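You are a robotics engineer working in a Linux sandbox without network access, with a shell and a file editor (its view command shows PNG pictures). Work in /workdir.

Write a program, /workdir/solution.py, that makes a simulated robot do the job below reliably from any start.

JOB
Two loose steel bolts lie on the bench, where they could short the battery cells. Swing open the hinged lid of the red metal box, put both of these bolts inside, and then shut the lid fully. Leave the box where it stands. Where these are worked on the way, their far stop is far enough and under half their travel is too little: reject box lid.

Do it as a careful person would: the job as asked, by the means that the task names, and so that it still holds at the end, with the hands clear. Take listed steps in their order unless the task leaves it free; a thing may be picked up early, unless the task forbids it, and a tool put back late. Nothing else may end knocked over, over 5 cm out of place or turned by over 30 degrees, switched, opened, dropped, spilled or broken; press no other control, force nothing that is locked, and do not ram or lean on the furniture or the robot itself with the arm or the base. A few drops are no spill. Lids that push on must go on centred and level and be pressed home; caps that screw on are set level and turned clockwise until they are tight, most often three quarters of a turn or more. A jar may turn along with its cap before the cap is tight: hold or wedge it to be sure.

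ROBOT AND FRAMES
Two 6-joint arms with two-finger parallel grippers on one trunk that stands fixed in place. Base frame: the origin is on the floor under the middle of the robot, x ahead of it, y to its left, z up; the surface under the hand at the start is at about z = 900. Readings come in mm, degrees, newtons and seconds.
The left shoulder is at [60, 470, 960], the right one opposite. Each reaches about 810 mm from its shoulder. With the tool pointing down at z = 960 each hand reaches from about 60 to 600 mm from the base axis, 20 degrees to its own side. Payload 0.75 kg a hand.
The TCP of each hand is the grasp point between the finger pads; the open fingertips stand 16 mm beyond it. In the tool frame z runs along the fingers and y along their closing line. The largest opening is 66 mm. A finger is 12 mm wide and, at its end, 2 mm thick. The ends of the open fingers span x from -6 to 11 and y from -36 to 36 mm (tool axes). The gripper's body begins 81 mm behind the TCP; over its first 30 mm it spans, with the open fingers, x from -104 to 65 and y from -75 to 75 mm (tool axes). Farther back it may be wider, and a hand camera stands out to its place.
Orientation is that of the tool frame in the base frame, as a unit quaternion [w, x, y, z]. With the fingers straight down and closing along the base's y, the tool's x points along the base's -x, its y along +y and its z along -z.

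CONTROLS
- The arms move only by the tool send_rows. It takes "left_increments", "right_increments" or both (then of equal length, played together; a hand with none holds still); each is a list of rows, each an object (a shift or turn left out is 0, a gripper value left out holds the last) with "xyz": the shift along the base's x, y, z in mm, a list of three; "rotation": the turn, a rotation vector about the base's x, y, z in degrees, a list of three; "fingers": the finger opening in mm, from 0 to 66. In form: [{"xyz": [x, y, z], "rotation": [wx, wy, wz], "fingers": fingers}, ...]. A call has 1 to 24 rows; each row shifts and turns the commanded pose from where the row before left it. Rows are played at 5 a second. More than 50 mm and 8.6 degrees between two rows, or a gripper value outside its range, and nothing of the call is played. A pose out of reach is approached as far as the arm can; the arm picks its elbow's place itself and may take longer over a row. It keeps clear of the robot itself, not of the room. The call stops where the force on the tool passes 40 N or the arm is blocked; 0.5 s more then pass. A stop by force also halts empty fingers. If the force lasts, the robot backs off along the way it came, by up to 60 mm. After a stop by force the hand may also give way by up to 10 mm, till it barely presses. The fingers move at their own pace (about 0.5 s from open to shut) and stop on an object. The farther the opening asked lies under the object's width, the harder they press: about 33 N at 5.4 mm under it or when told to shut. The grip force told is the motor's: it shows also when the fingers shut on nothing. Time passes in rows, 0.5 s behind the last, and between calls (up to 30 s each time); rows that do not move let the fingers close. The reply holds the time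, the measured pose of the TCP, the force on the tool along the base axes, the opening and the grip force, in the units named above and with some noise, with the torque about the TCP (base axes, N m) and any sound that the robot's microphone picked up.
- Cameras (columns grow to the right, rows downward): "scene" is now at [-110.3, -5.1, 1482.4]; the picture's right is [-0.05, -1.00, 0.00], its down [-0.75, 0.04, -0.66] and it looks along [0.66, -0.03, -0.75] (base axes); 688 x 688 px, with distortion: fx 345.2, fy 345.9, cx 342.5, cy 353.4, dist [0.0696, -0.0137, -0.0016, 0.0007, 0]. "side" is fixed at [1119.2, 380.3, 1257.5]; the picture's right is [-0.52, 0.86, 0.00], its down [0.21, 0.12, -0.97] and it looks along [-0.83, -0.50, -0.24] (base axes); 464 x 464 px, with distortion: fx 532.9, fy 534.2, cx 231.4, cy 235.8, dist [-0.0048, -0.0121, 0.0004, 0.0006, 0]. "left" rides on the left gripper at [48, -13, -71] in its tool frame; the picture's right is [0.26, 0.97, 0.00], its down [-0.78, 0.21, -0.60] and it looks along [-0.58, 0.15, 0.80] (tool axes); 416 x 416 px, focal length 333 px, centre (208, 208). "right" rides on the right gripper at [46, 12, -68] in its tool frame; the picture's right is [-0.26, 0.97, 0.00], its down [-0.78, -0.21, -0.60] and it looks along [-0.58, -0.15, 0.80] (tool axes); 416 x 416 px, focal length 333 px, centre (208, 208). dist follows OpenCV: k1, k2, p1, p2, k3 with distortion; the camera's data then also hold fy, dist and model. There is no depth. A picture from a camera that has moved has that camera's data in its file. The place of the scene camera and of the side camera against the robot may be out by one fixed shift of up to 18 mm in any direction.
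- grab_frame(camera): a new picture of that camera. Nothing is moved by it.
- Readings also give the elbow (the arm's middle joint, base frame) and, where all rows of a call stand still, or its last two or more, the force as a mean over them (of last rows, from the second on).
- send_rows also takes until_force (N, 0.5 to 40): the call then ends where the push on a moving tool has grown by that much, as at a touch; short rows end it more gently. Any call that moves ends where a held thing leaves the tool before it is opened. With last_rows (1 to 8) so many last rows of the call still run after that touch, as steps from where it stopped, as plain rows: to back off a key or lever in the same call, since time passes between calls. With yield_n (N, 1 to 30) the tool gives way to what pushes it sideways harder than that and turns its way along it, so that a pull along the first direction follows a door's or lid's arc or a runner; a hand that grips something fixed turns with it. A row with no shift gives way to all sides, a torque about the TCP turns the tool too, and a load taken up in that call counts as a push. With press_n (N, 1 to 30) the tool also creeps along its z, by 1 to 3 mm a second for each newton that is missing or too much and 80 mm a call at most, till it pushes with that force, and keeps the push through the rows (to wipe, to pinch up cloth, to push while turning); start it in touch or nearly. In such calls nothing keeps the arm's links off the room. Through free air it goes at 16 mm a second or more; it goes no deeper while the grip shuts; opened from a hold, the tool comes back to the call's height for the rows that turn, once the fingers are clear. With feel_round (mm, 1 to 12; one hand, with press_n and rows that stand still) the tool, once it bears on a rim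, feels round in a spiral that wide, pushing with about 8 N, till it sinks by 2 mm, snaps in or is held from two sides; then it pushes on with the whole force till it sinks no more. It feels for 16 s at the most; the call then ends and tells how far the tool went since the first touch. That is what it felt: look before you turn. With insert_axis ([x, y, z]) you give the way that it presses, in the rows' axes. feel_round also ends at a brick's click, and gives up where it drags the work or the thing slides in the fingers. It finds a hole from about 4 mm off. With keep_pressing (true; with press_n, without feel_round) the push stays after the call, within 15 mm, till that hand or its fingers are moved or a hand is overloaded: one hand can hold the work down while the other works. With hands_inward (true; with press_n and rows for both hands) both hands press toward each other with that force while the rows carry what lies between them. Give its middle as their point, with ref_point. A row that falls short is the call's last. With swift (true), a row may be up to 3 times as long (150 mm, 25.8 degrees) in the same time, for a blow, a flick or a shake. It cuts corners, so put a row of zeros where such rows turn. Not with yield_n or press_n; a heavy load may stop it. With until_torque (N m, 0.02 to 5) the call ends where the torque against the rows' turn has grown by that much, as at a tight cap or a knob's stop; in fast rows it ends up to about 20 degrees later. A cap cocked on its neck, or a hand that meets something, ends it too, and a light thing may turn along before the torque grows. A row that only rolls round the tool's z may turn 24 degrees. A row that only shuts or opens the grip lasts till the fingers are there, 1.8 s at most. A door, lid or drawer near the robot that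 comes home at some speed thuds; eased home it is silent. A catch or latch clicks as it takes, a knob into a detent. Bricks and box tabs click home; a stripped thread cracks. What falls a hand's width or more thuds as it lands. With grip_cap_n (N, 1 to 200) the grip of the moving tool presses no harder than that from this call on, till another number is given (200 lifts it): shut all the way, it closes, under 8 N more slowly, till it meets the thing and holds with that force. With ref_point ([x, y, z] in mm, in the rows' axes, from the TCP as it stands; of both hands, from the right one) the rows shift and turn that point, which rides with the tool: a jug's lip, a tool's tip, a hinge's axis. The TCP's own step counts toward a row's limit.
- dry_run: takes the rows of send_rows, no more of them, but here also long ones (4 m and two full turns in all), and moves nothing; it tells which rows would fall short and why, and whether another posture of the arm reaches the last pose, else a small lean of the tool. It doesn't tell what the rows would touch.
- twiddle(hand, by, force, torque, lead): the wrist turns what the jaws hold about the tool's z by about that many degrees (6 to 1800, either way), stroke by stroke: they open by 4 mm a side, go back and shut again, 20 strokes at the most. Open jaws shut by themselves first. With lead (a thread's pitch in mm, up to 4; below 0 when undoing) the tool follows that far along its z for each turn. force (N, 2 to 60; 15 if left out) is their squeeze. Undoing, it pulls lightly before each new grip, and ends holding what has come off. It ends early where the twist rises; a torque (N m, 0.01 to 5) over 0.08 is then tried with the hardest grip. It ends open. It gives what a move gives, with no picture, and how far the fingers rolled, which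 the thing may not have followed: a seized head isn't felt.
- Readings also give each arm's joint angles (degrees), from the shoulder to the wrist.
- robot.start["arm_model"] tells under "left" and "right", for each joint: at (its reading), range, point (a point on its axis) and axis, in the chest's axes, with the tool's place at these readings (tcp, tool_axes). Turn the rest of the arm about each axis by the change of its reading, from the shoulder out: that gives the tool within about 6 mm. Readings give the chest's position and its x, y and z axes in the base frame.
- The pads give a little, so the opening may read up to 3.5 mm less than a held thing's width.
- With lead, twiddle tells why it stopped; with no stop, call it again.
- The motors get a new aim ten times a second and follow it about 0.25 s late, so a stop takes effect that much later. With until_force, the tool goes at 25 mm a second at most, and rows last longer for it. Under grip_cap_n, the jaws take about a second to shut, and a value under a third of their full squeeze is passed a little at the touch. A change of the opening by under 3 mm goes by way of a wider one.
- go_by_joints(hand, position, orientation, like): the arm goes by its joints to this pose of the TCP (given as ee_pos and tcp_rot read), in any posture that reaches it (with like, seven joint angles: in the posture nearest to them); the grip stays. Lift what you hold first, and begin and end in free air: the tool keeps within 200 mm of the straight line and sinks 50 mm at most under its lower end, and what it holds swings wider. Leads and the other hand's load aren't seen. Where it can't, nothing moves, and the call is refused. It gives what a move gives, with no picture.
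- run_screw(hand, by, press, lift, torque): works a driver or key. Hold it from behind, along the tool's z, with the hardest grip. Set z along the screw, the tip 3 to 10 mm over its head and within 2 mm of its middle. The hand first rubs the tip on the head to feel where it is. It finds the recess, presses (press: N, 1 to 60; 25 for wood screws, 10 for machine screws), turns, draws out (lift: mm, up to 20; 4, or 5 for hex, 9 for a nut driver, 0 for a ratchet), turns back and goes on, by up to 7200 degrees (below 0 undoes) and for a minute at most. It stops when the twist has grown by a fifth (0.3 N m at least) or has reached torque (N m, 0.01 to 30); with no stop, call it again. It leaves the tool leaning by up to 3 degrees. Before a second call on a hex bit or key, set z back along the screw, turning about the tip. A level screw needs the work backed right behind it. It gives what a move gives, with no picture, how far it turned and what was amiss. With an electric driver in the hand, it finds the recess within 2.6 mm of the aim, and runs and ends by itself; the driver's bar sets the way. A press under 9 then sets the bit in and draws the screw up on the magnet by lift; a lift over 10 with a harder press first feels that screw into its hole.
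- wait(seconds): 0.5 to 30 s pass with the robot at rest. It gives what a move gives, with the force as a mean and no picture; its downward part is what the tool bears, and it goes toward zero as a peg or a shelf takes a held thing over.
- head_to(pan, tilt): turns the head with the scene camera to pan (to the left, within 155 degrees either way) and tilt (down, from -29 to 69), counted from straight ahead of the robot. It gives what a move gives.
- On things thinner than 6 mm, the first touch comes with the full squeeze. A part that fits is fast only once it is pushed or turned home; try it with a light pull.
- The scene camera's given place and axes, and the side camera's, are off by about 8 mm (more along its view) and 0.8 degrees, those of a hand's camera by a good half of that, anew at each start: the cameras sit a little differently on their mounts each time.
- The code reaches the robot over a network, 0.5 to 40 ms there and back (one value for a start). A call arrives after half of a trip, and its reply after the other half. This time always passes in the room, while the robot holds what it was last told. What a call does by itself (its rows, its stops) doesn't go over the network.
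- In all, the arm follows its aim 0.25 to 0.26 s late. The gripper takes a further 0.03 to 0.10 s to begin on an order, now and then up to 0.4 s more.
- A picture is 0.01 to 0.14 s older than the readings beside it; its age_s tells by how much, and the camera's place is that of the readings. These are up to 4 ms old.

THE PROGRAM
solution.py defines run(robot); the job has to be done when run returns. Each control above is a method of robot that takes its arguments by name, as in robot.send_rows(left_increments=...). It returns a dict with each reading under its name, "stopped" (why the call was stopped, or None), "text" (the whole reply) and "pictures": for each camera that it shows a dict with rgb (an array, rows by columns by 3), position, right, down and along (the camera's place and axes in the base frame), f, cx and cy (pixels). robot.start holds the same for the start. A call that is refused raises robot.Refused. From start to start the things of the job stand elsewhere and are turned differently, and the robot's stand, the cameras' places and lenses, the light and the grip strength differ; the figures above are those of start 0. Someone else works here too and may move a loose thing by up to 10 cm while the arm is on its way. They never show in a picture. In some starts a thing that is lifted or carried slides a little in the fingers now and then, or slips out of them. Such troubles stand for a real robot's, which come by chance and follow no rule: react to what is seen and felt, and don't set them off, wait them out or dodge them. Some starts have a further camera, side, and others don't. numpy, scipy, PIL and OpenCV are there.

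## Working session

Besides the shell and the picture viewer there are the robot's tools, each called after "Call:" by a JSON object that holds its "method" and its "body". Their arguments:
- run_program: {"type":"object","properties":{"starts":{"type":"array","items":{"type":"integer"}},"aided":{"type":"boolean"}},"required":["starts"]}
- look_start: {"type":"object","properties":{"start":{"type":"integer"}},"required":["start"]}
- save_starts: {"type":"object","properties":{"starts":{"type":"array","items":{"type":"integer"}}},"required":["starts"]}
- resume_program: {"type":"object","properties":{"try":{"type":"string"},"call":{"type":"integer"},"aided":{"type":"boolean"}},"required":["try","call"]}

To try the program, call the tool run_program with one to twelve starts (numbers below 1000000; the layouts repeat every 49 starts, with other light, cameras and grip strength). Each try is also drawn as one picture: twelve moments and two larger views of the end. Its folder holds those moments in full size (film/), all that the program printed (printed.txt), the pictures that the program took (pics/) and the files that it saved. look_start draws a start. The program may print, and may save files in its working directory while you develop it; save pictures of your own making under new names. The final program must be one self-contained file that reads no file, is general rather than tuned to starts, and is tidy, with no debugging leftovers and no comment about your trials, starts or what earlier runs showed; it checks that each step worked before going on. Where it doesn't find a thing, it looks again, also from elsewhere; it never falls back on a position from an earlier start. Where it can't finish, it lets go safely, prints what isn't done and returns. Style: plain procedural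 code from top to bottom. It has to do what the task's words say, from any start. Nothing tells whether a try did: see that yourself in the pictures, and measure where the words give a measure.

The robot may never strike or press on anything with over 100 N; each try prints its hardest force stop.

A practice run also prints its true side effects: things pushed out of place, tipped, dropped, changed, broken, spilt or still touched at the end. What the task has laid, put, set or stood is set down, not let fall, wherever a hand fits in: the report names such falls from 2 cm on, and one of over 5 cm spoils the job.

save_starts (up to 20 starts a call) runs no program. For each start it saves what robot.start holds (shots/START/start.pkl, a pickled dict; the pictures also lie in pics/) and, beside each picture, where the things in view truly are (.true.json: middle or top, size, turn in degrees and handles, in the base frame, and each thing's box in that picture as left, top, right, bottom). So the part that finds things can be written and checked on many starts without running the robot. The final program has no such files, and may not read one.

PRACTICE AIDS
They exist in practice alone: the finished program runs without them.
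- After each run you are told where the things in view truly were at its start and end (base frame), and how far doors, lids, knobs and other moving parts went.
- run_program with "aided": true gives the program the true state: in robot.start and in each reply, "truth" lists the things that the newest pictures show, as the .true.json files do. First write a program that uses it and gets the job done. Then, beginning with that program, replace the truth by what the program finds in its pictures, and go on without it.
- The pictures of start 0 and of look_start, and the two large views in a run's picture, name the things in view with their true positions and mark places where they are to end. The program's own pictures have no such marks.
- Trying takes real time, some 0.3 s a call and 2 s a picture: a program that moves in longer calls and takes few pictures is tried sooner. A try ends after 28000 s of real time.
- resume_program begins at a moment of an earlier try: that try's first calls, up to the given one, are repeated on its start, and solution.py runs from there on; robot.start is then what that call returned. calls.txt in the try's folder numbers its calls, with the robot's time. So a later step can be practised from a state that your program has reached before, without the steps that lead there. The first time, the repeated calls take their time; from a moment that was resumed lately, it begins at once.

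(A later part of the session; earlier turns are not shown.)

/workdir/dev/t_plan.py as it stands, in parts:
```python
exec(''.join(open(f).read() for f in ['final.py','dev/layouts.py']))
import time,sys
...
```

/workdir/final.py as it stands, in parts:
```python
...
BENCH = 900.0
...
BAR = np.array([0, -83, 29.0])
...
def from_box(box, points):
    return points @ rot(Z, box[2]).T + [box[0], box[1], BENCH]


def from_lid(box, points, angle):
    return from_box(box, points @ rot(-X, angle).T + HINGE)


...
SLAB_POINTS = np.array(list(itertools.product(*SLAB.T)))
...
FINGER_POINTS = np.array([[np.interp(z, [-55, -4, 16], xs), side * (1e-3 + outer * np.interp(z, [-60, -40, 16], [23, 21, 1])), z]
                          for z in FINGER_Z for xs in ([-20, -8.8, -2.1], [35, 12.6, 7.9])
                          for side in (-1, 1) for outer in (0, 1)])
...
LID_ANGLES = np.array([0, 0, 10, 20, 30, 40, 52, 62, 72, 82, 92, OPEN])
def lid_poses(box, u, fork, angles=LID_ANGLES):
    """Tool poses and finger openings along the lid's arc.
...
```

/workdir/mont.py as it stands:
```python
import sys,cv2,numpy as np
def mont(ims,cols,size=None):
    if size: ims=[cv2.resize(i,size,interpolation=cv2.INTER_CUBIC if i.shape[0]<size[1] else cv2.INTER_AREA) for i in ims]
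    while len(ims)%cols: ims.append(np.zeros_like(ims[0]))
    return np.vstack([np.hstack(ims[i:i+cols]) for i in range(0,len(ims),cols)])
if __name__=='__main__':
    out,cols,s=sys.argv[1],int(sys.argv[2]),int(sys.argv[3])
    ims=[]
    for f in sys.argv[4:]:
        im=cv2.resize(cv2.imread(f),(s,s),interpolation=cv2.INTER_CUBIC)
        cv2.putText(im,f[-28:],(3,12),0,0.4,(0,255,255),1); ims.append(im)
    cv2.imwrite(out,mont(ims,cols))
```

```bash
cd /workdir && cat > dev/e.sh <<'EOF'
# usage: e.sh run pattern before
grep -vE "^(left|right|chest|head|time|plan_pick|stopped|stops so|handle|plan_stow|plan_lid|stray|heard)" runs/$1/detail.txt | grep -B$3 -m${4:-1} "$2" | sed -E 's/\[ +/[/g; s/  +/ /g; s/ t[0-9.]+ / /; s/q\[[^]]*\] //; s/lid105 //; s/box\[[^]]*\]-?[0-9]+//; s/, /,/g' | cut -c1-150
EOF
for s in 44 0 22; do echo == $s; bash dev/e.sh 011_start$s "missed the bolt" 9; done; for s in 14; do echo == $s; bash dev/e.sh 011_start$s "lost its" 9; done;  bash dev/e.sh 011_start10 "slipped" 8
```

```text
== 44
 122 r n17 p[327 -10 1015] err[-2.8 0.5 -0.8] F[1 0 3] w64.5 g0.0 olt[342,18,909]-121  olt[576,-8,912]124t60
bolts right [(0.7,[342,19,60]),(0.38,[333,25,240]),(0.03,[357,22,60]),(-0.12,[315,-17,270])] olt[342,18,909]-121  olt[576,-8,912]124t60
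 125 r n10 p[339 19 987] err[-2.8 0.3 0.7] F[2 3 6] w47.5 g0.2 olt[340,26,909]-122  olt[576,-8,912]124t60
 126 r n9 p[338 17 929] err[-3.5 -0.8 -0.7] F[-2 -3 3] w47.5 g0.0 olt[320,107,909]-124  olt[576,-8,912]124t60
 127 r n3 p[340 18 928] err[-2.0 0.4 -1.5] F[-12 -19 -3] w47.5 g0.1 olt[320,107,909]-124  olt[576,-8,912]124t60
 128 r n5 p[340 19 922] err[-1.1 1.9 9.3] F[-12 -17 5] w47.2 g0.0 olt[320,107,909]-124  olt[576,-8,912]124t60
 129 r n2 p[339 19 921] err[-1.2 0.0 -0.5] F[-1 -4 -3] w47.5 g0.1 olt[320,107,909]-124  olt[576,-8,912]124t60
 130 r n5 p[340 20 922] err[-0.2 0.9 -0.0] F[3 3 -1] w17.6 g0.0 olt[320,107,909]-124  olt[576,-8,912]124t60
 131 r n6 p[339 20 922] err[-1.0 1.4 -0.0] F[1 0 -2] w0.0 g22.6 olt[320,107,909]-124  olt[576,-8,912]124t60
!! PRINT Trouble: the fingers missed the bolt.
== 0
 63 r n48 p[395 33 993] err[-2.0 -0.1 -5.2] F[-12 -21 -7] w64.4 g0.0 olt[546,220,909]-56  olt[428,53,909]-141
bolts right [(0.91,[429,52,36]),(0.18,[426,61,42]),(0.16,[501,-2,90]),(-0.05,[489,-20,90])] olt[546,220,909]-56  olt[428,53,909]-141
 66 r n5 p[415 39 997] err[0.4 -1.3 -1.0] F[-12 -18 -4] w46.4 g0.0 olt[546,220,909]-56  olt[428,53,909]-141
 67 r n9 p[422 47 933] err[2.2 1.0 2.0] F[-13 -22 -4] w46.4 g0.0 olt[546,220,909]-56  olt[482,75,909]-141
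 68 r n3 p[420 46 929] err[0.1 0.4 -1.4] F[16 24 0] w46.4 g0.2 olt[546,220,909]-56  olt[482,75,909]-141
 69 r n6 p[421 47 917] err[0.6 1.6 7.4] F[-8 -14 4] w46.6 g0.6 olt[546,220,909]-56  olt[482,75,909]-141
 70 r n2 p[421 48 918] err[-0.3 0.6 0.6] F[-7 -12 -4] w46.7 g0.1 olt[546,220,909]-56  olt[482,75,909]-141
 71 r n5 p[421 48 919] err[0.2 1.5 1.8] F[0 -1 -2] w18.4 g0.1 olt[546,220,909]-56  olt[482,75,909]-141
 72 r n6 p[421 48 919] err[0.1 1.2 1.6] F[1 -1 -2] w0.1 g22.5 olt[546,220,909]-56  olt[482,75,909]-141
!! PRINT Trouble: the fingers missed the bolt.
== 22
 91 r n45 p[342 113 1021] err[0.0 -2.9 -2.4] F[-6 -12 -1] w64.5 g0.0 olt[557,-88,913]140  olt[374,174,909]21
bolts right [(0.87,[372,175,204]),(0.17,[366,184,30]),(0.15,[357,244,90]),(0.06,[375,166,198])] olt[557,-88,913]140  olt[374,174,909]21
 94 r n6 p[369 167 990] err[0.5 -1.6 0.7] F[-14 -31 -4] w48.4 g0.1 olt[557,-88,913]140  olt[374,174,909]21
 95 r n9 p[371 169 939] err[2.6 -0.3 7.0] F[-10 -22 -3] w48.4 g0.1 olt[557,-88,913]140  olt[460,187,909]19
 96 r n3 p[368 169 932] err[-0.6 -0.2 0.2] F[-5 -12 0] w48.4 g0.0 olt[557,-88,913]140  olt[460,187,909]19
 97 r n5 p[367 168 918] err[-0.7 -0.4 4.3] F[-3 -5 5] w48.4 g0.1 olt[557,-88,913]140  olt[460,187,909]19
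 98 r n2 p[366 169 919] err[-1.0 0.9 0.9] F[15 32 5] w48.4 g0.1 olt[557,-88,913]140  olt[460,187,909]19
 99 r n5 p[368 167 915] err[1.0 -0.7 1.6] F[13 28 5] w18.1 g0.9 olt[557,-88,913]140  olt[460,187,909]19
 100 r n6 p[367 167 912] err[-0.1 -1.2 -0.7] F[10 22 2] w0.2 g23.4 olt[557,-88,913]140  olt[460,187,909]19
!! PRINT Trouble: the fingers missed the bolt.
== 14
bolts right [(0.79,[312,25,60]),(0.35,[324,25,60]),(-0.01,[417,-35,84]),(-0.14,[333,55,186])] olt[317,24,909]-125  olt[484,-136,913]-87
 116 r n10 p[312 25 987] err[0.2 0.3 0.4] F[-2 -6 1] w48.0 g0.0 olt[317,24,909]-125  olt[484,-136,913]-87
 117 r n9 p[311 26 931] err[-0.5 1.1 1.7] F[1 -2 4] w48.0 g0.1 olt[317,24,909]-125  olt[484,-136,913]-87
 118 r n5 p[311 25 917] err[0.1 1.6 5.1] F[-9 -20 0] w48.0 g0.1 olt[317,24,909]-125  olt[484,-136,913]-87
 119 r n2 p[311 25 917] err[0.3 -0.1 -0.4] F[3 5 0] w48.0 g0.0 olt[317,24,909]-125  olt[484,-136,913]-87
 120 r n5 p[310 25 918] err[-1.2 -0.2 0.5] F[-8 -14 -6] w18.8 g0.0 olt[316,24,909]-126  olt[484,-136,913]-87
 121 r n6 p[310 25 918] err[-0.9 0.4 0.6] F[2 6 1] w8.0 g33.0 olt[313,28,909]-122t4  olt[484,-136,913]-87
!! STOP 122 row 10 (right hand): the held thing left the tool
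 123 r n11 p[312 24 971] err[0.5 -0.6 -16.4] F[2 5 0] w0.2 g26.0 olt[313,25,909]-123  olt[484,-136,913]-87
!! PRINT Trouble: the right hand has lost its hold.
bolts right [(0.87,[375,7,240]),(0.19,[384,1,240]),(0.13,[363,7,240]),(-0.11,[399,34,162])] olt[636,263,909]-46  olt[375,9,909]55
 86 r n14 p[376 11 992] err[-1.0 0.1 3.7] F[4 4 7] w47.4 g0.1 olt[636,263,909]-46  olt[375,9,909]55
 87 r n9 p[375 11 932] err[-1.9 0.0 1.1] F[-2 -4 4] w47.4 g0.0 olt[636,263,909]-46  olt[375,9,909]55
 88 r n5 p[374 10 919] err[-1.6 0.4 5.6] F[1 0 9] w47.3 g0.0 olt[636,263,909]-46  olt[375,9,909]55
 89 r n2 p[374 10 919] err[0.0 0.0 0.0] F[5 7 -2] w47.3 g0.1 olt[636,263,909]-46  olt[375,9,909]55
 90 r n5 p[373 12 919] err[-1.1 1.4 0.9] F[9 16 2] w18.2 g0.1 olt[636,263,909]-46  olt[375,9,909]55
 91 r n6 p[374 11 919] err[-0.8 1.3 0.9] F[6 8 0] w8.2 g24.9 olt[636,263,909]-46  olt[373,10,909]59t1
 92 r n11 p[376 10 988] err[-0.8 -0.9 -0.6] F[-1 2 -8] w0.0 g18.6 olt[636,263,909]-46  olt[426,37,912]36t157
!! PRINT Trouble: the bolt slipped out.
```

```bash
cd /workdir && cat > dev/lid.sh <<'EOF'
for r in "$@"; do echo == $r; awk '/^plan_lid/{ if ($4<100) print; on=1 } on && /^  [0-9]+ t/{print} /^fit scene/{on=0}' runs/$r/detail.txt | sed -E 's/\[ +/[/g; s/  +/ /g; s/ t[0-9.]+ / /; s/olt\[[^]]*\]-?[0-9t]+//g; s/, /,/g; s/F\[[^]]*\] //' | awk '/^plan/{print;next} {k=$(NF-1) $NF; if(k!=last && last!=""){if(prev!=pp)print prev; print; pp=$0} last=k; prev=$0}' | cut -c1-140; done
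EOF
bash dev/lid.sh 011_start10 011_start11 011_start17 011_start15 011_start22
```

```text
== 011_start10
plan_lid right True 9.6 [45.6 45.3 30.9 -19.0 -13.0 -0.4 -0.8] 0.6s
 48 r n7 p[564 -231 964] err[-1.1 1.1 -0.4] q[15 22 92 53 39 -1] w52.2 g0.1 lid-0  box[577,-158,930]-7 
 51 r n64 p[576 -86 1049] err[-2.2 0.6 3.3] q[38 32 57 -4 48 58] w44.4 g0.1 lid102  box[580,-147,930]-9 
 52 r n8 p[557 -99 1080] err[-1.5 0.4 1.5] q[38 26 62 -5 49 59] w44.4 g0.0 lid105  box[580,-147,930]-9 
plan_lid right True 9.9 [45.8 38.4 36.4 -19.2 -9.9 -1.0 -2.8] 0.5s
 232 r n5 p[584 -74 1039] err[-0.5 -0.1 -0.5] q[37 35 54 1 47 58] w54.9 g0.0 lid105  box[580,-147,930]-9 
 235 r n59 p[564 -207 989] err[0.4 9.6 24.1] q[18 20 91 52 37 4] w49.5 g0.0 lid22  box[574,-166,930]-8 
 236 r n10 p[548 -238 1022] err[1.2 -0.9 -2.0] q[15 13 94 50 40 4] w52.3 g0.0 lid-0  box[569,-181,930]-9 
== 011_start11
plan_lid right False 10.2 [-14.3 -30.8 -52.1 37.9 16.0 -0.0 -1.9] 1.2s
plan_lid right True 9.1 [47.4 35.7 19.7 28.2 12.7 0.6 1.5] 0.7s
 49 r n7 p[492 -16 966] err[1.3 1.4 2.2] q[60 41 62 -57 57 17] w54.9 g0.1 lid-0  box[554,-55,930]-126 
 52 r n58 p[607 -108 1053] err[0.6 0.5 0.2] q[35 34 53 -5 47 -25] w33.1 g0.1 lid105  box[557,-57,930]-125 
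plan_lid right False 13.7 [-7.5 -14.9 -52.2 45.7 10.0 -1.0 -4.1] 0.9s
plan_lid right True 9.4 [48.5 35.0 20.6 27.0 15.9 0.6 0.6] 0.5s
 54 r n18 p[302 -470 1167] err[1.2 1.2 1.7] q[0 -19 90 0 109 0] w33.1 g0.1 lid105  box[557,-57,930]-125 
 149 r n18 p[491 -133 1119] err[2.2 0.5 -2.4] q[45 18 62 -19 68 -104] w64.3 g0.0 lid105  box[556,-59,930]-125 
 158 r n5 p[609 -109 1052] err[-1.2 -0.1 -0.5] q[34 33 54 -3 45 -28] w36.5 g0.1 lid105  box[556,-59,930]-125 
 161 r n61 p[507 -31 991] err[13.2 -9.9 27.8] q[59 39 62 -60 58 16] w49.7 g0.0 lid21  box[548,-52,930]-126 
 162 r n10 p[466 -23 1020] err[-0.8 -0.3 0.2] q[62 33 66 -58 60 17] w52.3 g0.0 lid-0  box[528,-41,930]-120 
== 011_start17
plan_lid right False 12.4 [-10.1 -36.9 -53.3 48.1 7.4 -0.2 -3.9] 1.3s
plan_lid right True 10.3 [47.4 35.0 10.0 35.0 16.0 0.7 4.9] 0.8s
 47 r n7 p[597 -91 962] err[-1.9 -0.7 -1.0] q[47 46 55 -56 56 22] w53.1 g0.1 lid-0  box[651,-138,930]-143 
 51 r n73 p[685 -212 1057] err[0.4 -0.6 1.2] q[20 34 55 11 39 -23] w23.9 g0.3 lid103  box[654,-146,930]-139 
 52 r n5 p[686 -213 1057] err[1.2 -0.9 1.3] q[20 34 55 12 39 -23] w27.9 g0.2 lid105  box[654,-146,930]-139 
plan_lid right False 32.8 [-7.4 -20.0 -53.2 49.8 12.5 -0.7 -8.5] 1.8s
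plan_lid right True 10.1 [47.3 35.6 10.0 35.0 18.8 0.5 2.7] 0.7s
 153 r n5 p[697 -215 1054] err[-1.3 -0.7 -1.1] q[18 37 52 21 40 -34] w26.3 g0.0 lid105  box[654,-146,930]-139 
 157 r n79 p[617 -114 992] err[12.8 -14.3 29.0] q[44 41 59 -58 51 20] w50.0 g0.1 lid22  box[648,-139,930]-139 
 158 r n10 p[576 -98 1017] err[-0.6 0.6 -1.3] q[48 35 65 -57 53 22] w52.3 g0.0 lid-0  box[628,-125,930]-135 
== 011_start15
plan_lid left True 10.4 [46.7 35.0 34.0 -19.2 -16.2 -0.9 -1.3] 0.6s
 50 l n7 p[478 75 965] err[-0.5 -0.6 0.5] q[55 24 89 -58 37 2] w52.1 g0.0 lid-0  box[550,84,930]-79 
 53 l n65 p[620 108 1047] err[0.2 0.8 5.3] q[33 36 52 4 45 -61] w47.7 g0.1 lid78  box[573,86,930]-83 
 54 l n8 p[602 124 1077] err[1.3 1.1 3.9] q[32 29 58 6 45 -63] w47.6 g0.3 lid72  box[573,86,930]-83 
 55 l n18 p[299 468 1166] err[-3.7 0.9 1.4] q[0 -20 91 0 109 0] w47.6 g0.2 lid-0  box[573,86,930]-84 
plan_lid left True 11.3 [45.7 48.4 43.5 -18.0 -16.3 -0.6 -3.8] 0.7s
 66 l n7 p[500 83 965] err[-1.2 -0.6 0.3] q[51 25 87 -52 33 -8] w54.5 g0.0 lid-0  box[573,86,930]-84 
 69 l n62 p[641 104 1035] err[-2.2 -0.1 4.2] q[33 38 54 4 36 -70] w65.9 g0.2 lid74  box[589,85,930]-86 
 70 l n8 p[622 120 1062] err[-0.2 -1.2 2.8] q[32 31 61 5 35 -71] w65.9 g0.0 lid66  box[589,86,930]-86 
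 71 l n19 p[304 468 1163] err[0.8 0.2 -1.6] q[0 -19 91 0 109 0] w65.9 g0.0 lid-0  box[589,86,930]-86 
plan_lid left True 12.2 [44.9 47.5 45.5 -20.3 -13.8 0.6 -1.9] 0.6s
 85 l n3 p[516 93 961] err[-0.4 0.9 -2.3] q[47 25 88 -45 28 162] w55.3 g0.2 lid-0  box[589,86,930]-86 
 88 l n60 p[660 109 1027] err[-2.2 3.3 0.3] q[31 42 49 8 37 103] w66.2 g0.1 lid94  box[597,86,930]-88 
 89 l n8 p[640 124 1057] err[-0.3 1.4 1.3] q[30 34 58 10 35 101] w66.2 g0.0 lid105  box[597,86,930]-88 
plan_lid left True 13.4 [44.4 55.0 46.0 -18.0 -18.1 0.2 -4.6] 0.7s
 166 l n6 p[669 107 1028] err[-0.6 0.6 1.5] q[29 44 46 15 38 95] w66.2 g0.1 lid105  box[597,86,930]-88 
 169 l n65 p[531 98 990] err[8.1 1.6 26.5] q[45 24 85 -41 29 156] w50.1 g0.0 lid23  box[569,86,930]-86 
 170 l n10 p[500 106 1023] err[0.4 -1.8 -1.0] q[47 16 90 -40 31 156] w52.4 g0.1 lid-0  box[554,87,930]-88 
== 011_start22
plan_lid left False 15.1 [-17.4 -39.9 -62.0 -54.5 -1.2 -0.6 2.1] 1.3s
plan_lid right True 10.9 [44.8 42.1 44.9 4.0 -12.1 -0.7 -1.0] 0.5s
 53 r n3 p[477 -154 967] err[1.1 1.2 2.3] q[31 12 104 36 26 47] w54.0 g0.1 lid-0  box[527,-103,930]-45 
 56 r n60 p[576 -50 1037] err[0.8 1.2 6.5] q[39 36 52 -4 48 89] w65.8 g0.0 lid96  box[534,-96,930]-45 
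 57 r n8 p[556 -64 1070] err[1.4 1.0 7.2] q[40 29 58 -5 47 90] w65.8 g0.0 lid105  box[534,-96,930]-45 
plan_lid left False 15.7 [-5.2 -43.1 -60.5 -55.5 -0.5 -1.0 2.8] 1.4s
plan_lid right True 11.5 [44.4 46.4 46.0 -2.4 2.1 1.0 0.0] 0.6s
 173 r n5 p[579 -40 1029] err[-1.0 0.3 -0.5] q[37 39 48 9 50 -103] w64.2 g0.1 lid105  box[534,-96,930]-45 
 176 r n57 p[478 -141 965] err[1.0 0.4 -0.1] q[35 13 103 13 22 -109] w49.9 g0.1 lid-0  box[536,-94,930]-45 
```

```bash
cd /workdir && cat > dev/v_fork.py <<'EOF'
exec(open('final.py').read())
import sys
from mont import mont
def draw(p,axes,w,ang,S=1.7):
    im=np.full((290,290,3),255,np.uint8); T=lambda P: np.int32(np.c_[(P[:,1]+(100 if ang<60 else 50))*S,290-(P[:,2]-BENCH-(15 if ang<60 else 45))*S]*8)
    box=np.zeros(4)
    cv2.polylines(im,[T(from_box(box,np.array([[0,-50,60],[0,-50,0],[0,50,0],[0,50,60.]])))],False,(0,0,200),2,shift=3)
    cv2.fillConvexPoly(im,cv2.convexHull(T(from_lid(box,SLAB_POINTS,ang))),(0,0,255),shift=3)
    cv2.circle(im,T(from_lid(box,BAR[None],ang))[0].tolist(),int(5*S*8),(90,90,90),-1,shift=3)
    for s in (-1,1):
        F=FINGER_POINTS[np.sign(FINGER_POINTS[:,1])==s]+[0,s*w/2,0]
        cv2.polylines(im,[cv2.convexHull(T(F@axes.T+p))],True,(200,0,0),1,shift=3)
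    cv2.putText(im,f'{ang:.0f}',(5,15),0,0.5,(0,0,0),1)
    return im
if __name__=='__main__':
    ims=[]
    for u in eval(sys.argv[1]):
        p,a,w=lid_poses(np.zeros(4),np.array(u,float),True)
        ims+=[draw(p[i],a[i],w[i],LID_ANGLES[i]) for i in (1,2,3,4,5,6,7,8,9,11)]
    cv2.imwrite('my/fork.png',mont(ims,5))
EOF
python3 dev/v_fork.py "[[48.5,35,20.6,27,15.9,.6,.6],[46.7,35,34,-19.2,-16.2,-.9,-1.3]]"
```

```text
(no output)
```

View /workdir/my/fork.png

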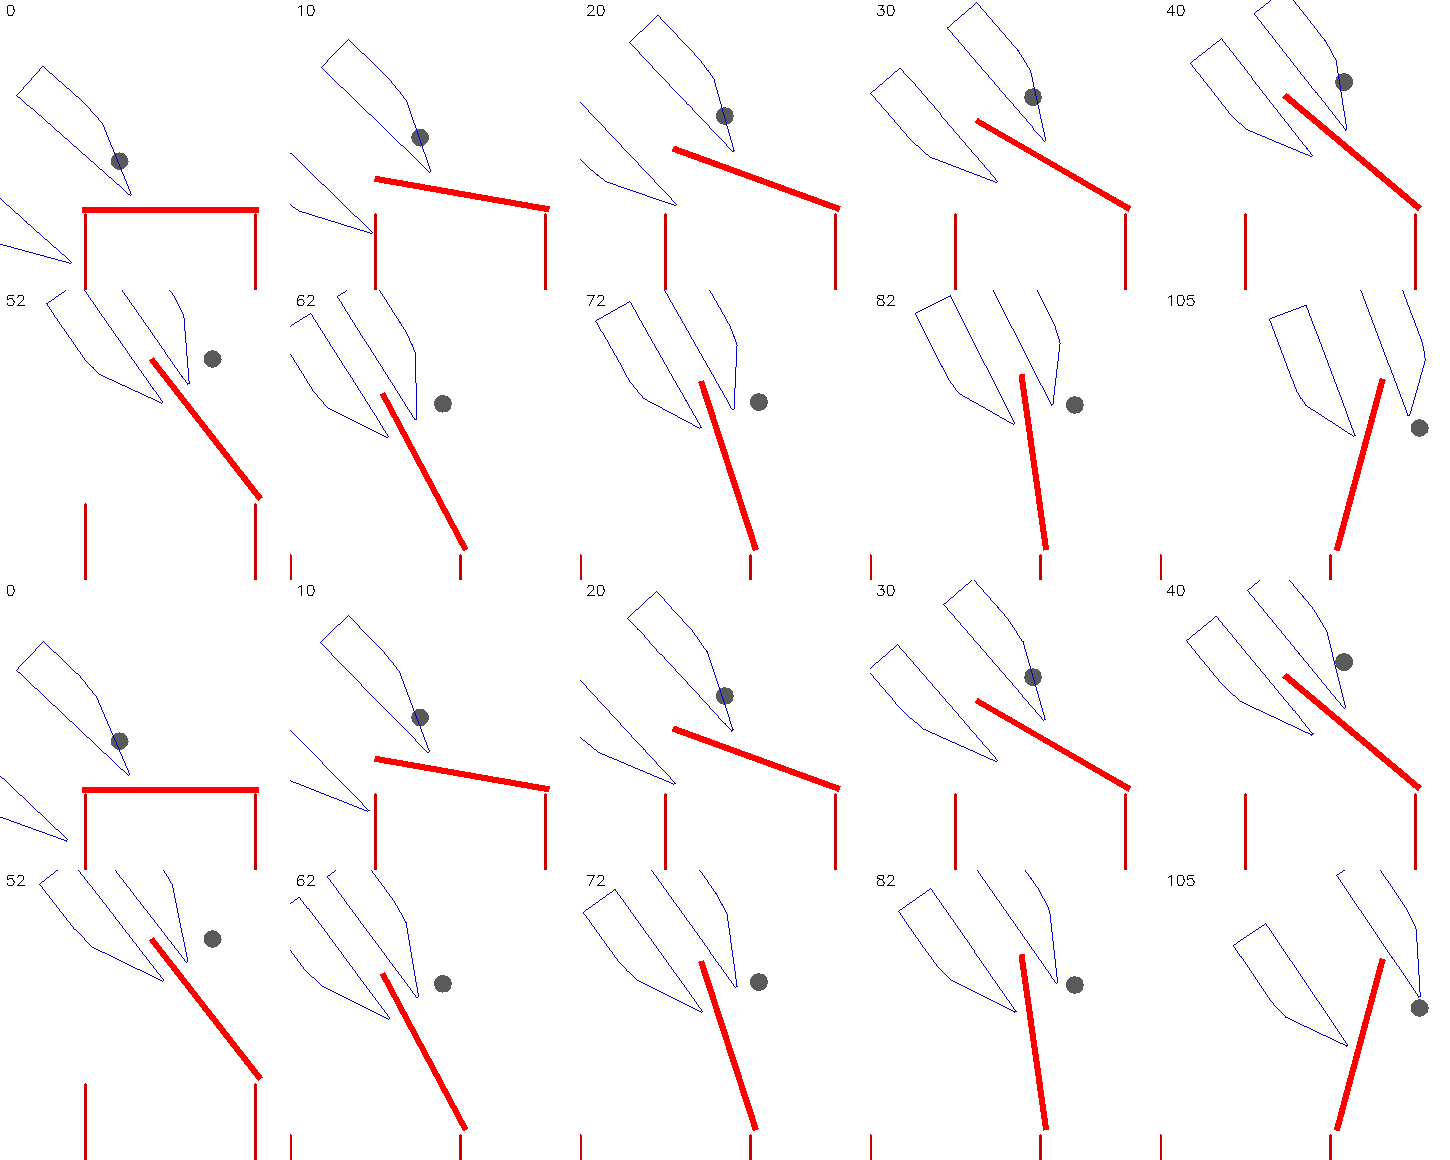

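```bash
cd /workdir && cat build.sh && cat src/p1.py && cat src/p3.py
```

```text
cat src/p1.py src/p2.py src/p2b.py src/p3.py src/p4.py src/p5.py > final.py; cat final.py dev/wrap.py > solution.py; python3 -m py_compile solution.py
"""Open the red box, put the two loose bolts into it, and shut it. Units: mm and degrees."""
import itertools

import cv2
import numpy as np
from scipy.ndimage import map_coordinates
from scipy.optimize import least_squares
from scipy.spatial.transform import Rotation

X, Y, Z = np.eye(3)
BENCH = 900.0
WORK_AREA = np.array([[200, -420], [780, 460.0]])
CELL = 1.5

# Arms. Joints: waist, shoulder, elbow, forearm roll, wrist pitch, tool roll.
SIDE = {'left': 1.0, 'right': -1.0}
UPPER, FORE, HAND, CRANK = 305.8, 300.0, 199.7, 11.25
TOOL = np.array([[0, 0, 1.0], [0, 1, 0], [-1, 0, 0]])
JOINT_LOW = np.array([-60, -70, 27, -150, 12, -168])
JOINT_HIGH = np.array([110, 64, 165, 150, 121, 168])
TIP = np.array([2.8, 0, 16])

# Box frame: origin under its middle, x along the hinge, y toward the hinge.
# Lid frame: the same axes when shut, origin on the hinge.
BODY = np.array([[-75, -50, 0], [75, 50, 60.0]])
SLAB = np.array([[-77, -105, -1], [77, -1, 2.0]])
HINGE = np.array([0, 53, 62.0])
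BAR = np.array([0, -83, 29.0])
OPEN = 105.0
BAR_WIDTH = 8.0

# A bolt is [x, y, yaw, score]: the yaw points to its head, the score tells how much it looks like one.
BOLTS, SHANK, BOLT_HEIGHT = 2, 10.0, 7.0

# What the pictures refine. Arm: joint offsets, shift, camera turn. Scene camera: shift, turn.
# Box: x, y, yaw, lid angle.
PART = {'left': np.arange(12), 'right': np.arange(12, 24), 'scene': np.arange(24, 30), 'box': np.arange(30, 34)}
SPREAD = np.array(([0.7] * 3 + [2.7] * 3 + [5] * 3 + [0.5] * 3) * 2 + [12] * 3 + [0.6] * 3 + [100, 100, 90, 0.1])


class Trouble(Exception):
    """A step did not work; the text tells which."""


# ---------------------------------------------------------------- geometry

def rot(axis, angle):
    """Rotation matrices about one unit axis, for one angle or an array of them."""
    a = np.radians(angle)[..., None, None]
    k = np.array([[0, -axis[2], axis[1]], [axis[2], 0, -axis[0]], [-axis[1], axis[0], 0]])
    return np.eye(3) + np.sin(a) * k + (1 - np.cos(a)) * (k @ k)


def turn(vector):
    return Rotation.from_rotvec(vector, degrees=True).as_matrix()


def norm(v):
    return np.sqrt(np.einsum('...i,...i->...', v, v))


def atan(y, x):
    return np.degrees(np.arctan2(y, x))


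def acos(c):
    return np.degrees(np.arccos(np.clip(c, -1, 1)))


def shoulder(hand):
    return np.array([60.0, 470 * SIDE[hand], 960])


def forward(hand, q):
    """TCP position and tool axes for joint angles."""
    s = -SIDE[hand]
    waist = rot(Z, s * q[..., 0])
    upper = waist @ rot(Y, q[..., 1] + CRANK)
    fore = waist @ rot(Y, q[..., 1] + q[..., 2] - 90)
    wrist = fore @ rot(X, s * q[..., 3]) @ rot(Y, q[..., 4]) @ rot(X, s * q[..., 5])
    return shoulder(hand) + upper[..., 2] * UPPER + fore[..., 0] * FORE + wrist[..., 0] * HAND, wrist @ TOOL


def inverse(hand, p, axes):
    """Joint angles for tool poses. Out of reach, the elbow angle falls below its range."""
    s = -SIDE[hand]
    w = p - axes[..., 2] * HAND - shoulder(hand)
    d = norm(w)
    waist = atan(w[..., 1], w[..., 0])
    lift = acos(w[..., 2] / d) - acos((UPPER ** 2 + d * d - FORE ** 2) / (2 * UPPER * d)) - CRANK
    elbow = acos((d * d - UPPER ** 2 - FORE ** 2) / (2 * UPPER * FORE)) + CRANK
    m = np.swapaxes(rot(Z, waist) @ rot(Y, lift + elbow - 90), -1, -2) @ axes @ TOOL.T
    return np.stack([s * waist, lift, elbow - np.maximum(d - UPPER - FORE, 0),
                     s * atan(m[..., 1, 0], -m[..., 2, 0]), acos(m[..., 0, 0]),
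                     s * atan(m[..., 0, 1], m[..., 0, 2])], -1)


def home(hand):
    return inverse(hand, shoulder(hand) + [240, 0, 200], np.diag([-1.0, 1, -1]))


HOME = home('left')


def arm_shift(hand, errors):
    return errors[6:9] + forward(hand, HOME)[0] - forward(hand, HOME + errors[:6])[0]


def tool_pose(state, hand, q):
    """Where the tool truly is at these joint readings."""
    errors = state[PART[hand]]
    p, axes = forward(hand, q + errors[:6])
    return p + arm_shift(hand, errors), axes


def joints_for(state, hand, p, axes):
    """The joint readings at which the tool truly has this pose."""
    errors = state[PART[hand]]
    return inverse(hand, p - arm_shift(hand, errors), axes) - errors[:6]


def from_box(box, points):
    return points @ rot(Z, box[2]).T + [box[0], box[1], BENCH]


def from_lid(box, points, angle):
    return from_box(box, points @ rot(-X, angle).T + HINGE)


# ---------------------------------------------------------------- planning

DOWN = np.diag([-1.0, 1, -1])
FINGER_Z = np.array([16, 9, 2, -6, -14, -22, -31, -40, -50, -60, -70.0])
FINGER_POINTS = np.array([[np.interp(z, [-55, -4, 16], xs), side * (1e-3 + outer * np.interp(z, [-60, -40, 16], [23, 21, 1])), z]
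                          for z in FINGER_Z for xs in ([-20, -8.8, -2.1], [35, 12.6, 7.9])
                          for side in (-1, 1) for outer in (0, 1)])
# Rail, camera, camera bracket and wrist as balls: x, y, z, radius.
HAND_BALLS = np.array([[x, y, -95, 16] for x in (-7, 12) for y in np.linspace(-65, 65, 7)]
                      + [[55, y, -81, 12] for y in (-14, 14)] + [[40, 0, -100, 14]]
                      + [[-84, y, -116, 22] for y in (-8, 8)] + [[-50, 0, -130, 22]]
                      + [[0, 0, z, 33] for z in (-135, -165, -195)])
PICK_WIDTH, FREE_WIDTH = 48.0, 28.0
LIFT = np.array([0, -1.0, 0, 0, 0, 0])
# Plans that cost more than HOPELESS break a limit; up to BARELY they break just one, and by little.
HOPELESS, BARELY = 100.0, 160.0


def block_distance(points, low, high):
    d = np.maximum(np.float32(low) - points, points - np.float32(high))
    return norm(np.maximum(d, 0)) + np.minimum(np.maximum(np.maximum(d[..., 0], d[..., 1]), d[..., 2]), 0)


def wall_distance(points):
    return np.maximum(block_distance(points, *BODY), -block_distance(points, BODY[0] + [2, 2, -99], BODY[1] + [-2, -2, 99]))


def clearance(world, p, axes, width, angle=None, load=None, at_handle=False):
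    """Least gap between the hand, with what it holds, and bench, box, lid and loose bolts."""
    box = world['state'][PART['box']]
    angle = box[3] if angle is None else angle
    balls = np.vstack([np.c_[FINGER_POINTS, np.zeros(len(FINGER_POINTS))], HAND_BALLS] + ([] if load is None else [load]))
    spread = np.zeros((len(balls), 3))
    spread[:len(FINGER_POINTS), 1] = np.sign(FINGER_POINTS[:, 1]) / 2
    frame = rot(Z, box[2])
    local = np.float32(balls[:, :3] + spread * np.asarray(width)[..., None, None])
    points = local @ np.float32(np.swapaxes(axes, -1, -2) @ frame) + np.float32((p - from_box(box, 0 * Z)) @ frame)[..., None, :]
    gap = wall_distance(points)
    on_lid = (points - np.float32(HINGE)) @ np.float32(rot(-X, angle))
    gap = np.minimum(gap, block_distance(on_lid, *SLAB))
    if not at_handle:
        gap = np.minimum(gap, block_distance(on_lid, [-39, BAR[1] - 4, 0], BAR + [39, 4, 4]))
    for (x, y, yaw, _), give in [(bolt, 0) for bolt in world['bolts']] + [(bolt, 11) for bolt in world['inside']]:
        on_bolt = (points - np.float32([x - box[0], y - box[1], 0] @ frame)) @ np.float32(rot(Z, yaw - box[2]))
        gap = np.minimum(gap, block_distance(on_bolt, [-26, -6, 0], [26, 6, 14]) + give)
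    body = slice(len(FINGER_POINTS), len(FINGER_POINTS) + len(HAND_BALLS))
    height = (points[..., body, 2] - HAND_BALLS[:, 3]).min(-1)
    return np.minimum((gap - balls[:, 3]).min(-1), height / 3)


def gap_cost(gap, wanted, least):
    return (np.maximum(wanted - gap, 0) / 3) ** 2 + np.where(gap < least, HOPELESS + 5 * (least - gap), 0)


def posture_cost(q):
    """Small for easy postures, larger near a straight elbow or wrist, hopeless beyond a joint's range."""
    beyond = np.maximum(np.maximum(JOINT_LOW - q, q - JOINT_HIGH), 0).sum(-1)
    ease = (np.maximum(62 - q[..., 2], 0) / 14) ** 2 + (np.maximum(30 - q[..., 4], 0) / 12) ** 2 + (q[..., 3] / 90) ** 2
    return np.where(beyond > 0, HOPELESS + 3 * beyond, 0) + ease


def search(cost, low, high, size=100):
    """The parameters of least cost within bounds, by differential evolution."""
    rng = np.random.default_rng(0)
    tries = rng.uniform(low, high, (12 * size, len(low)))
    costs = cost(tries)
    for generation in range(120):
        order = np.argsort(costs)[:size]
        tries, costs = tries[order], costs[order]
        if costs[size // 3] < 1.05 * costs[0] + 0.3 < HOPELESS or costs[0] > HOPELESS + 3000 / (generation + 1):
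            break
        good, one, other = (tries[rng.integers(0, n, size)] for n in (size // 6, size, size))
        more = np.clip(tries + rng.uniform(0.3, 0.9, (size, 1)) * (good - tries + one - other), low, high)
        new = cost(more)
        tries, costs = np.where((new < costs)[:, None], more, tries), np.minimum(new, costs)
    return tries[costs.argmin()], costs.min()


def leaning(yaw, across, along, flip=0):
    """Tool axes that point down, leaned across and along a level line, the fingers closing across that line."""
    return rot(Z, yaw) @ rot(X, across) @ rot(Y, along) @ DOWN @ rot(Z, 180.0 * (np.asarray(flip) > 0))


def way_in(world, hand, p, axes, back, rise):
    """Joint angles on the way down to a pose, from `rise` above it and `back` behind it along the fingers."""
    goal = joints_for(world['state'], hand, p, axes)
    above = joints_for(world['state'], hand, p - axes[..., 2] * np.asarray(back)[..., None], axes)
    above = above + LIFT * np.degrees(rise / norm(p - shoulder(hand)))[..., None]
    return goal[..., None, :] + (above - goal)[..., None, :] * np.array([1, 0.7, 0.4, 0.18, 0])[:, None]


def way_cost(world, hand, way, width, wanted, least, **more):
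    gap = clearance(world, *tool_pose(world['state'], hand, way), width, **more)
    return posture_cost(way).max(-1) + gap_cost(gap.min(-1), wanted, least) + 2 * np.maximum(least - gap, 0).sum(-1)


def plan_view(world, hand, target, distance, near, unlike=(), slant=25):
    """Joint angles from which the hand camera sees a point, close to `near` and turned unlike earlier views."""
    state = world['state']
    position, mount = world['mount'][hand]
    ray = mount @ [0, -0.26, 0.966]

    def joints(u):
        axes = leaning(u[..., 0], u[..., 1], u[..., 2])
        p = target - (axes @ (position + ray * u[..., 3:])[..., None])[..., 0]
        return joints_for(state, hand, p, axes), p, axes

    def cost(u):
        q, p, axes = joints(u)
        sight = axes @ ray
        total = posture_cost(q) + gap_cost(clearance(world, p, axes, 66), 45, 25) + gap_cost(p[:, 2] - BENCH, 70, 40)
        total += np.minimum(acos(-sight[:, 2]) / slant, 5 + acos(-sight[:, 2]) / 40) ** 2 + ((u[:, 3] - distance) / 40) ** 2 + (norm(q - near) / 80) ** 2
        total += (np.maximum(p[:, 0] - target[0], 0) / 30) ** 2
        if target[2] < BENCH + 20:
            total += gap_cost(sight_gap(state, target, -sight) / 3, 12, 1)
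        for other in unlike:
            total += 12 * np.exp(-(norm(q - other) / 75) ** 2)
        return total

    u, least = search(cost, [-180, -80, -80, distance - 20], [180, 80, 80, distance + 220])
    return joints(u)[0], least


def sight_gap(state, target, rays):
    """How near to the box's walls or lid each ray from a point passes."""
    box = state[PART['box']]
    points = (target + rays[..., None, :] * np.arange(30, 260, 6)[:, None] - from_box(box, 0 * Z)) @ rot(Z, box[2])
    lid = block_distance((points - HINGE) @ rot(-X, box[3]), *SLAB)
    return np.minimum(wall_distance(points), lid).min(-1)


def pinch_position(spot, axes, width):
    """TCP position at which the fingers stand round a shank lying at a spot, the lower tip on the bench."""
    slant = abs(axes[..., 2, :])
    depth = (BOLT_HEIGHT - 5 * slant[..., :1] - SHANK / 2 * slant[..., 1:2]) / slant[..., 2:]
    height = BENCH + BOLT_HEIGHT + (width - SHANK) / 2 * slant[..., 1:2]
    return spot[..., :2] @ np.eye(2, 3) + Z * height - axes @ TIP + axes[..., 2] * depth


def without(bolts, bolt):
    return [other for other in bolts if norm(other[:2] - bolt[:2]) > 8]


def plan_pick(world, hand, bolt, tilts=(-52, 52), flips=(-1, 1), angle=None):
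    """How to take a bolt by its shank. The fingers may meet it askew; shutting turns it square to them."""
    others = dict(world, bolts=without(world['bolts'], bolt))
    spot = bolt[:2] - 3 * rot(Z, bolt[2])[:2, 0]

    def tool_axes(u):
        return leaning(bolt[2] + u[..., 0] + 180 * (u[..., 3] > 0), u[..., 1], u[..., 2])

    def way(u):
        return way_in(world, hand, pinch_position(spot, tool_axes(u), PICK_WIDTH - u[..., 5:]), tool_axes(u), u[..., 4], 70)

    def cost(u):
        total = way_cost(others, hand, way(u), PICK_WIDTH - u[:, 5:], 14, 2, angle=angle)
        return total + ((u / [16, 10, 30, 9, 40, 8]) ** 2).sum(1)

    u, least = search(cost, [-45, -25, tilts[0], flips[0], 0, 0], [45, 25, tilts[1], flips[1], 70, 18], 50)
    p, axes = pinch_position(spot, tool_axes(u), SHANK), tool_axes(u)
    line = np.r_[spot, BENCH + BOLT_HEIGHT] + np.outer([-22, -10, 3, 16, 28], rot(Z, bolt[2] + u[0])[:, 0])
    return {'hand': hand, 'cost': least, 'tilt': u[2], 'flip': u[3], 'width': PICK_WIDTH - u[5], 'u': u, 'way': way(u),
            'shut': joints_for(world['state'], hand, p, axes), 'load': np.c_[(line - p) @ axes, [6, 6, 6, 6, 9]]}


def plan_set_down(world, pick, taker):
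    """Where and how to lay a held bolt on bare bench, in easy reach of the taker and clear of the open lid."""
    hand, box = pick['hand'], world['state'][PART['box']]
    crowd = np.array([box[:2], from_lid(box, BAR, OPEN)[:2]] + [bolt[:2] for bolt in world['bolts']])

    def way(u):
        axes = leaning(u[..., 2], u[..., 3], pick['tilt'])
        return way_in(world, hand, pinch_position(u, axes, SHANK), axes, 0, 70)

    def cost(u):
        out = u[:, :2] - shoulder(taker)[:2]
        askew = np.sin(np.radians(atan(out[:, 1], out[:, 0]) - u[:, 2]))
        room = sample(world['room'], (u[:, :2] - WORK_AREA[0]) / CELL)
        total = way_cost(world, hand, way(u), FREE_WIDTH, 14, 3, load=pick['load']) + (u[:, 3] / 8) ** 2
        total += (np.maximum(norm(out) + 70 * abs(askew) - 570, 0) / 20) ** 2 + 2 * askew ** 2 + gap_cost(room / 5, 16, 8)
        return total + ((np.maximum([190, 160] + [90] * len(world['bolts']) - norm(u[:, None, :2] - crowd), 0) / 20) ** 2).sum(1)

    u, least = search(cost, [*WORK_AREA[0], -180, -20], [*WORK_AREA[1], 180, 20])
    return {'cost': least, 'way': way(u), 'bolt': np.r_[u[:3], 1]}


def plan_stow(world, hand, load, thorough=True):
    """How to bring a held bolt as near to the floor of the open box as the hand fits."""
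    box = world['state'][PART['box']]
    lowest = np.vstack([load, [[x, y, TIP[2], 0] for x in (-2, 8) for y in (-FREE_WIDTH / 2, FREE_WIDTH / 2)]])

    def pose(u):
        axes = leaning(u[..., 3], u[..., 4], u[..., 5])
        below = (axes[..., 2, :] @ (lowest[:, :3] - load[2, :3]).T - lowest[:, 3]).min(-1)
        centre = from_box(box, u[..., :3]) - Z * below[..., None]
        return centre - axes @ load[2, :3], axes, centre

    def cost(u):
        p, axes, centre = pose(u)
        fall = centre[:, 2] - BENCH - 2 - BOLT_HEIGHT
        total = way_cost(world, hand, way_in(world, hand, p, axes, u[:, 6], 90), FREE_WIDTH, 13, 4, angle=OPEN, load=load)
        total += (HOPELESS + 3 * (fall - 42)) * (fall > 42)
        return total + (total < HOPELESS) * ((fall / 7) ** 2 + ((u / [90, 50, 99, 9999, 40, 60, 60]) ** 2).sum(1))

    bounds = [-62, -38, 4, -180, -60, -70, 0], [62, 38, 45, 180, 60, 70, 70]
    u, least = search(cost, *bounds)
    if thorough and least > 12:
        u, least = min((u, least), search(cost, *bounds, 250), key=lambda result: result[1])
    p, axes, centre = pose(u)
    return {'cost': least, 'u': u, 'way': way_in(world, hand, p, axes, u[6], 90), 'centre': centre}


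LID_ANGLES = np.array([0, 0, 10, 20, 30, 40, 52, 62, 72, 82, 92, OPEN])


def lid_poses(box, u, fork, angles=LID_ANGLES):
    """Tool poses and finger openings along the lid's arc.

    The fingers hold the handle bar where the arm can follow it all the way. Otherwise (fork) one finger
    lifts the bar from below, and the lid's free edge then rides between the two fingers.
    """
    t = LID_ANGLES / OPEN
    across = u[..., :3] @ np.array([(1 - t) ** 2, 2 * t * (1 - t), t ** 2])
    axes = leaning(box[2], across, u[..., 3:4] + u[..., 4:5] * t, u[..., 5:6])
    slope = np.radians(angles + across - 90)
    sin, cos, tan = np.sin(slope), np.cos(slope), np.tan(slope)
    if fork:
        wide = np.interp(LID_ANGLES, [0, 30], [52, 42])
        hook = np.array([BAR[1] + 16 * cos + (11 + wide / 2) * sin - 18 * (np.arange(len(t)) == 0),
                         BAR[2] + 16 * sin - (11 + wide / 2) * cos, wide + 0 * sin])
        overlap = np.interp(LID_ANGLES, [40, 52, OPEN], [33, 21, 14])
        wide = np.minimum((17 + overlap * abs(tan)) / cos, 66)
        cage = np.array([SLAB[0, 1] + overlap + wide / 2 * abs(sin), overlap / 2 * tan, wide])
        y, z, width = hook + (cage - hook) * np.interp(LID_ANGLES, [20, 40], [0, 1])
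        grip = TIP
    else:
        y, z, width = BAR[1] + 0 * sin, BAR[2] + 0 * sin, BAR_WIDTH + 0 * sin
        grip = TIP - 13 * Z
    on_lid = np.stack([u[..., 6:] + 0 * y, y, z], -1)[..., None]
    return from_box(box, (rot(-X, angles) @ on_lid)[..., 0] + HINGE) - axes @ grip, axes, width


def lid_ends(world, hand, p, axes, fork):
    """The ways in to both ends of the lid's arc."""
    return way_in(world, hand, p[..., [0, -1], :], axes[..., [0, -1], :, :], 32, np.array([40, 10]) * fork)


def plan_lid(world, hand, fork):
    state = world['state']

    def cost(u):
        p, axes, width = lid_poses(state[PART['box']], u, fork)
        q = joints_for(state, hand, p, axes)
        total = posture_cost(q).max(1) + (abs(np.diff(q, axis=1)).max((1, 2)) / 15) ** 2
        total += (u[:, 3] / 40) ** 2 + (u[:, 4] / 20) ** 2 + ((u[:, 0] + u[:, 2] - 2 * u[:, 1]) / 80) ** 2 + (u[:, 6] / 10) ** 2
        ends = lid_ends(world, hand, p, axes, fork)
        total += posture_cost(ends[:, :, 0]).max(1) / 2
        for end in (0, -1):
            leaving = tool_pose(state, hand, ends[:, end, :1] + np.outer([1.5, 3, 5], LIFT))
            total += gap_cost(clearance(world, *leaving, 50 if fork else FREE_WIDTH, LID_ANGLES[end]).min(1), 15, 6)
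        if fork:
            return total + way_cost(world, hand, ends[:, 0], 52, 8, 3, angle=0) + ((u[:, 0] - 47) / 5) ** 2 + (u[:, 2] / 25) ** 2 + 6
        total += gap_cost(clearance(world, p[:, 3::3], axes[:, 3::3], BAR_WIDTH, LID_ANGLES[3::3], at_handle=True).min(1), 11, 5)
        for end in (0, -1):
            gap = clearance(world, *tool_pose(state, hand, ends[:, end, ::2]), FREE_WIDTH, LID_ANGLES[end], at_handle=True)
            total += gap_cost(gap.min(1), 9, 2)
        along = np.radians(u[:, 3:4] + u[:, 4:5] * [0, 1])
        covered = 9 / np.maximum(np.cos(along) - 0.27 * abs(np.sin(along)), 0.01) + np.sign(along) * u[:, 6:]
        total += (np.maximum(axes[..., 2, 2].max(1) + 0.3, 0) / 0.15) ** 2
        return total + (u[:, 0] / 50) ** 2 + gap_cost(31 - covered.max(1), 10, -2)

    bounds = ([40, 35, 10, -35, -30, -1, -6], [55, 55, 46, 35, 30, 1, 6]) if fork else ([-70, -110, -130, -72, -30, -1, -16], [70, 70, 10, 72, 30, 1, 16])
    u, least = search(cost, *bounds)
    return {'hand': hand, 'fork': fork, 'u': u, 'cost': least}
```

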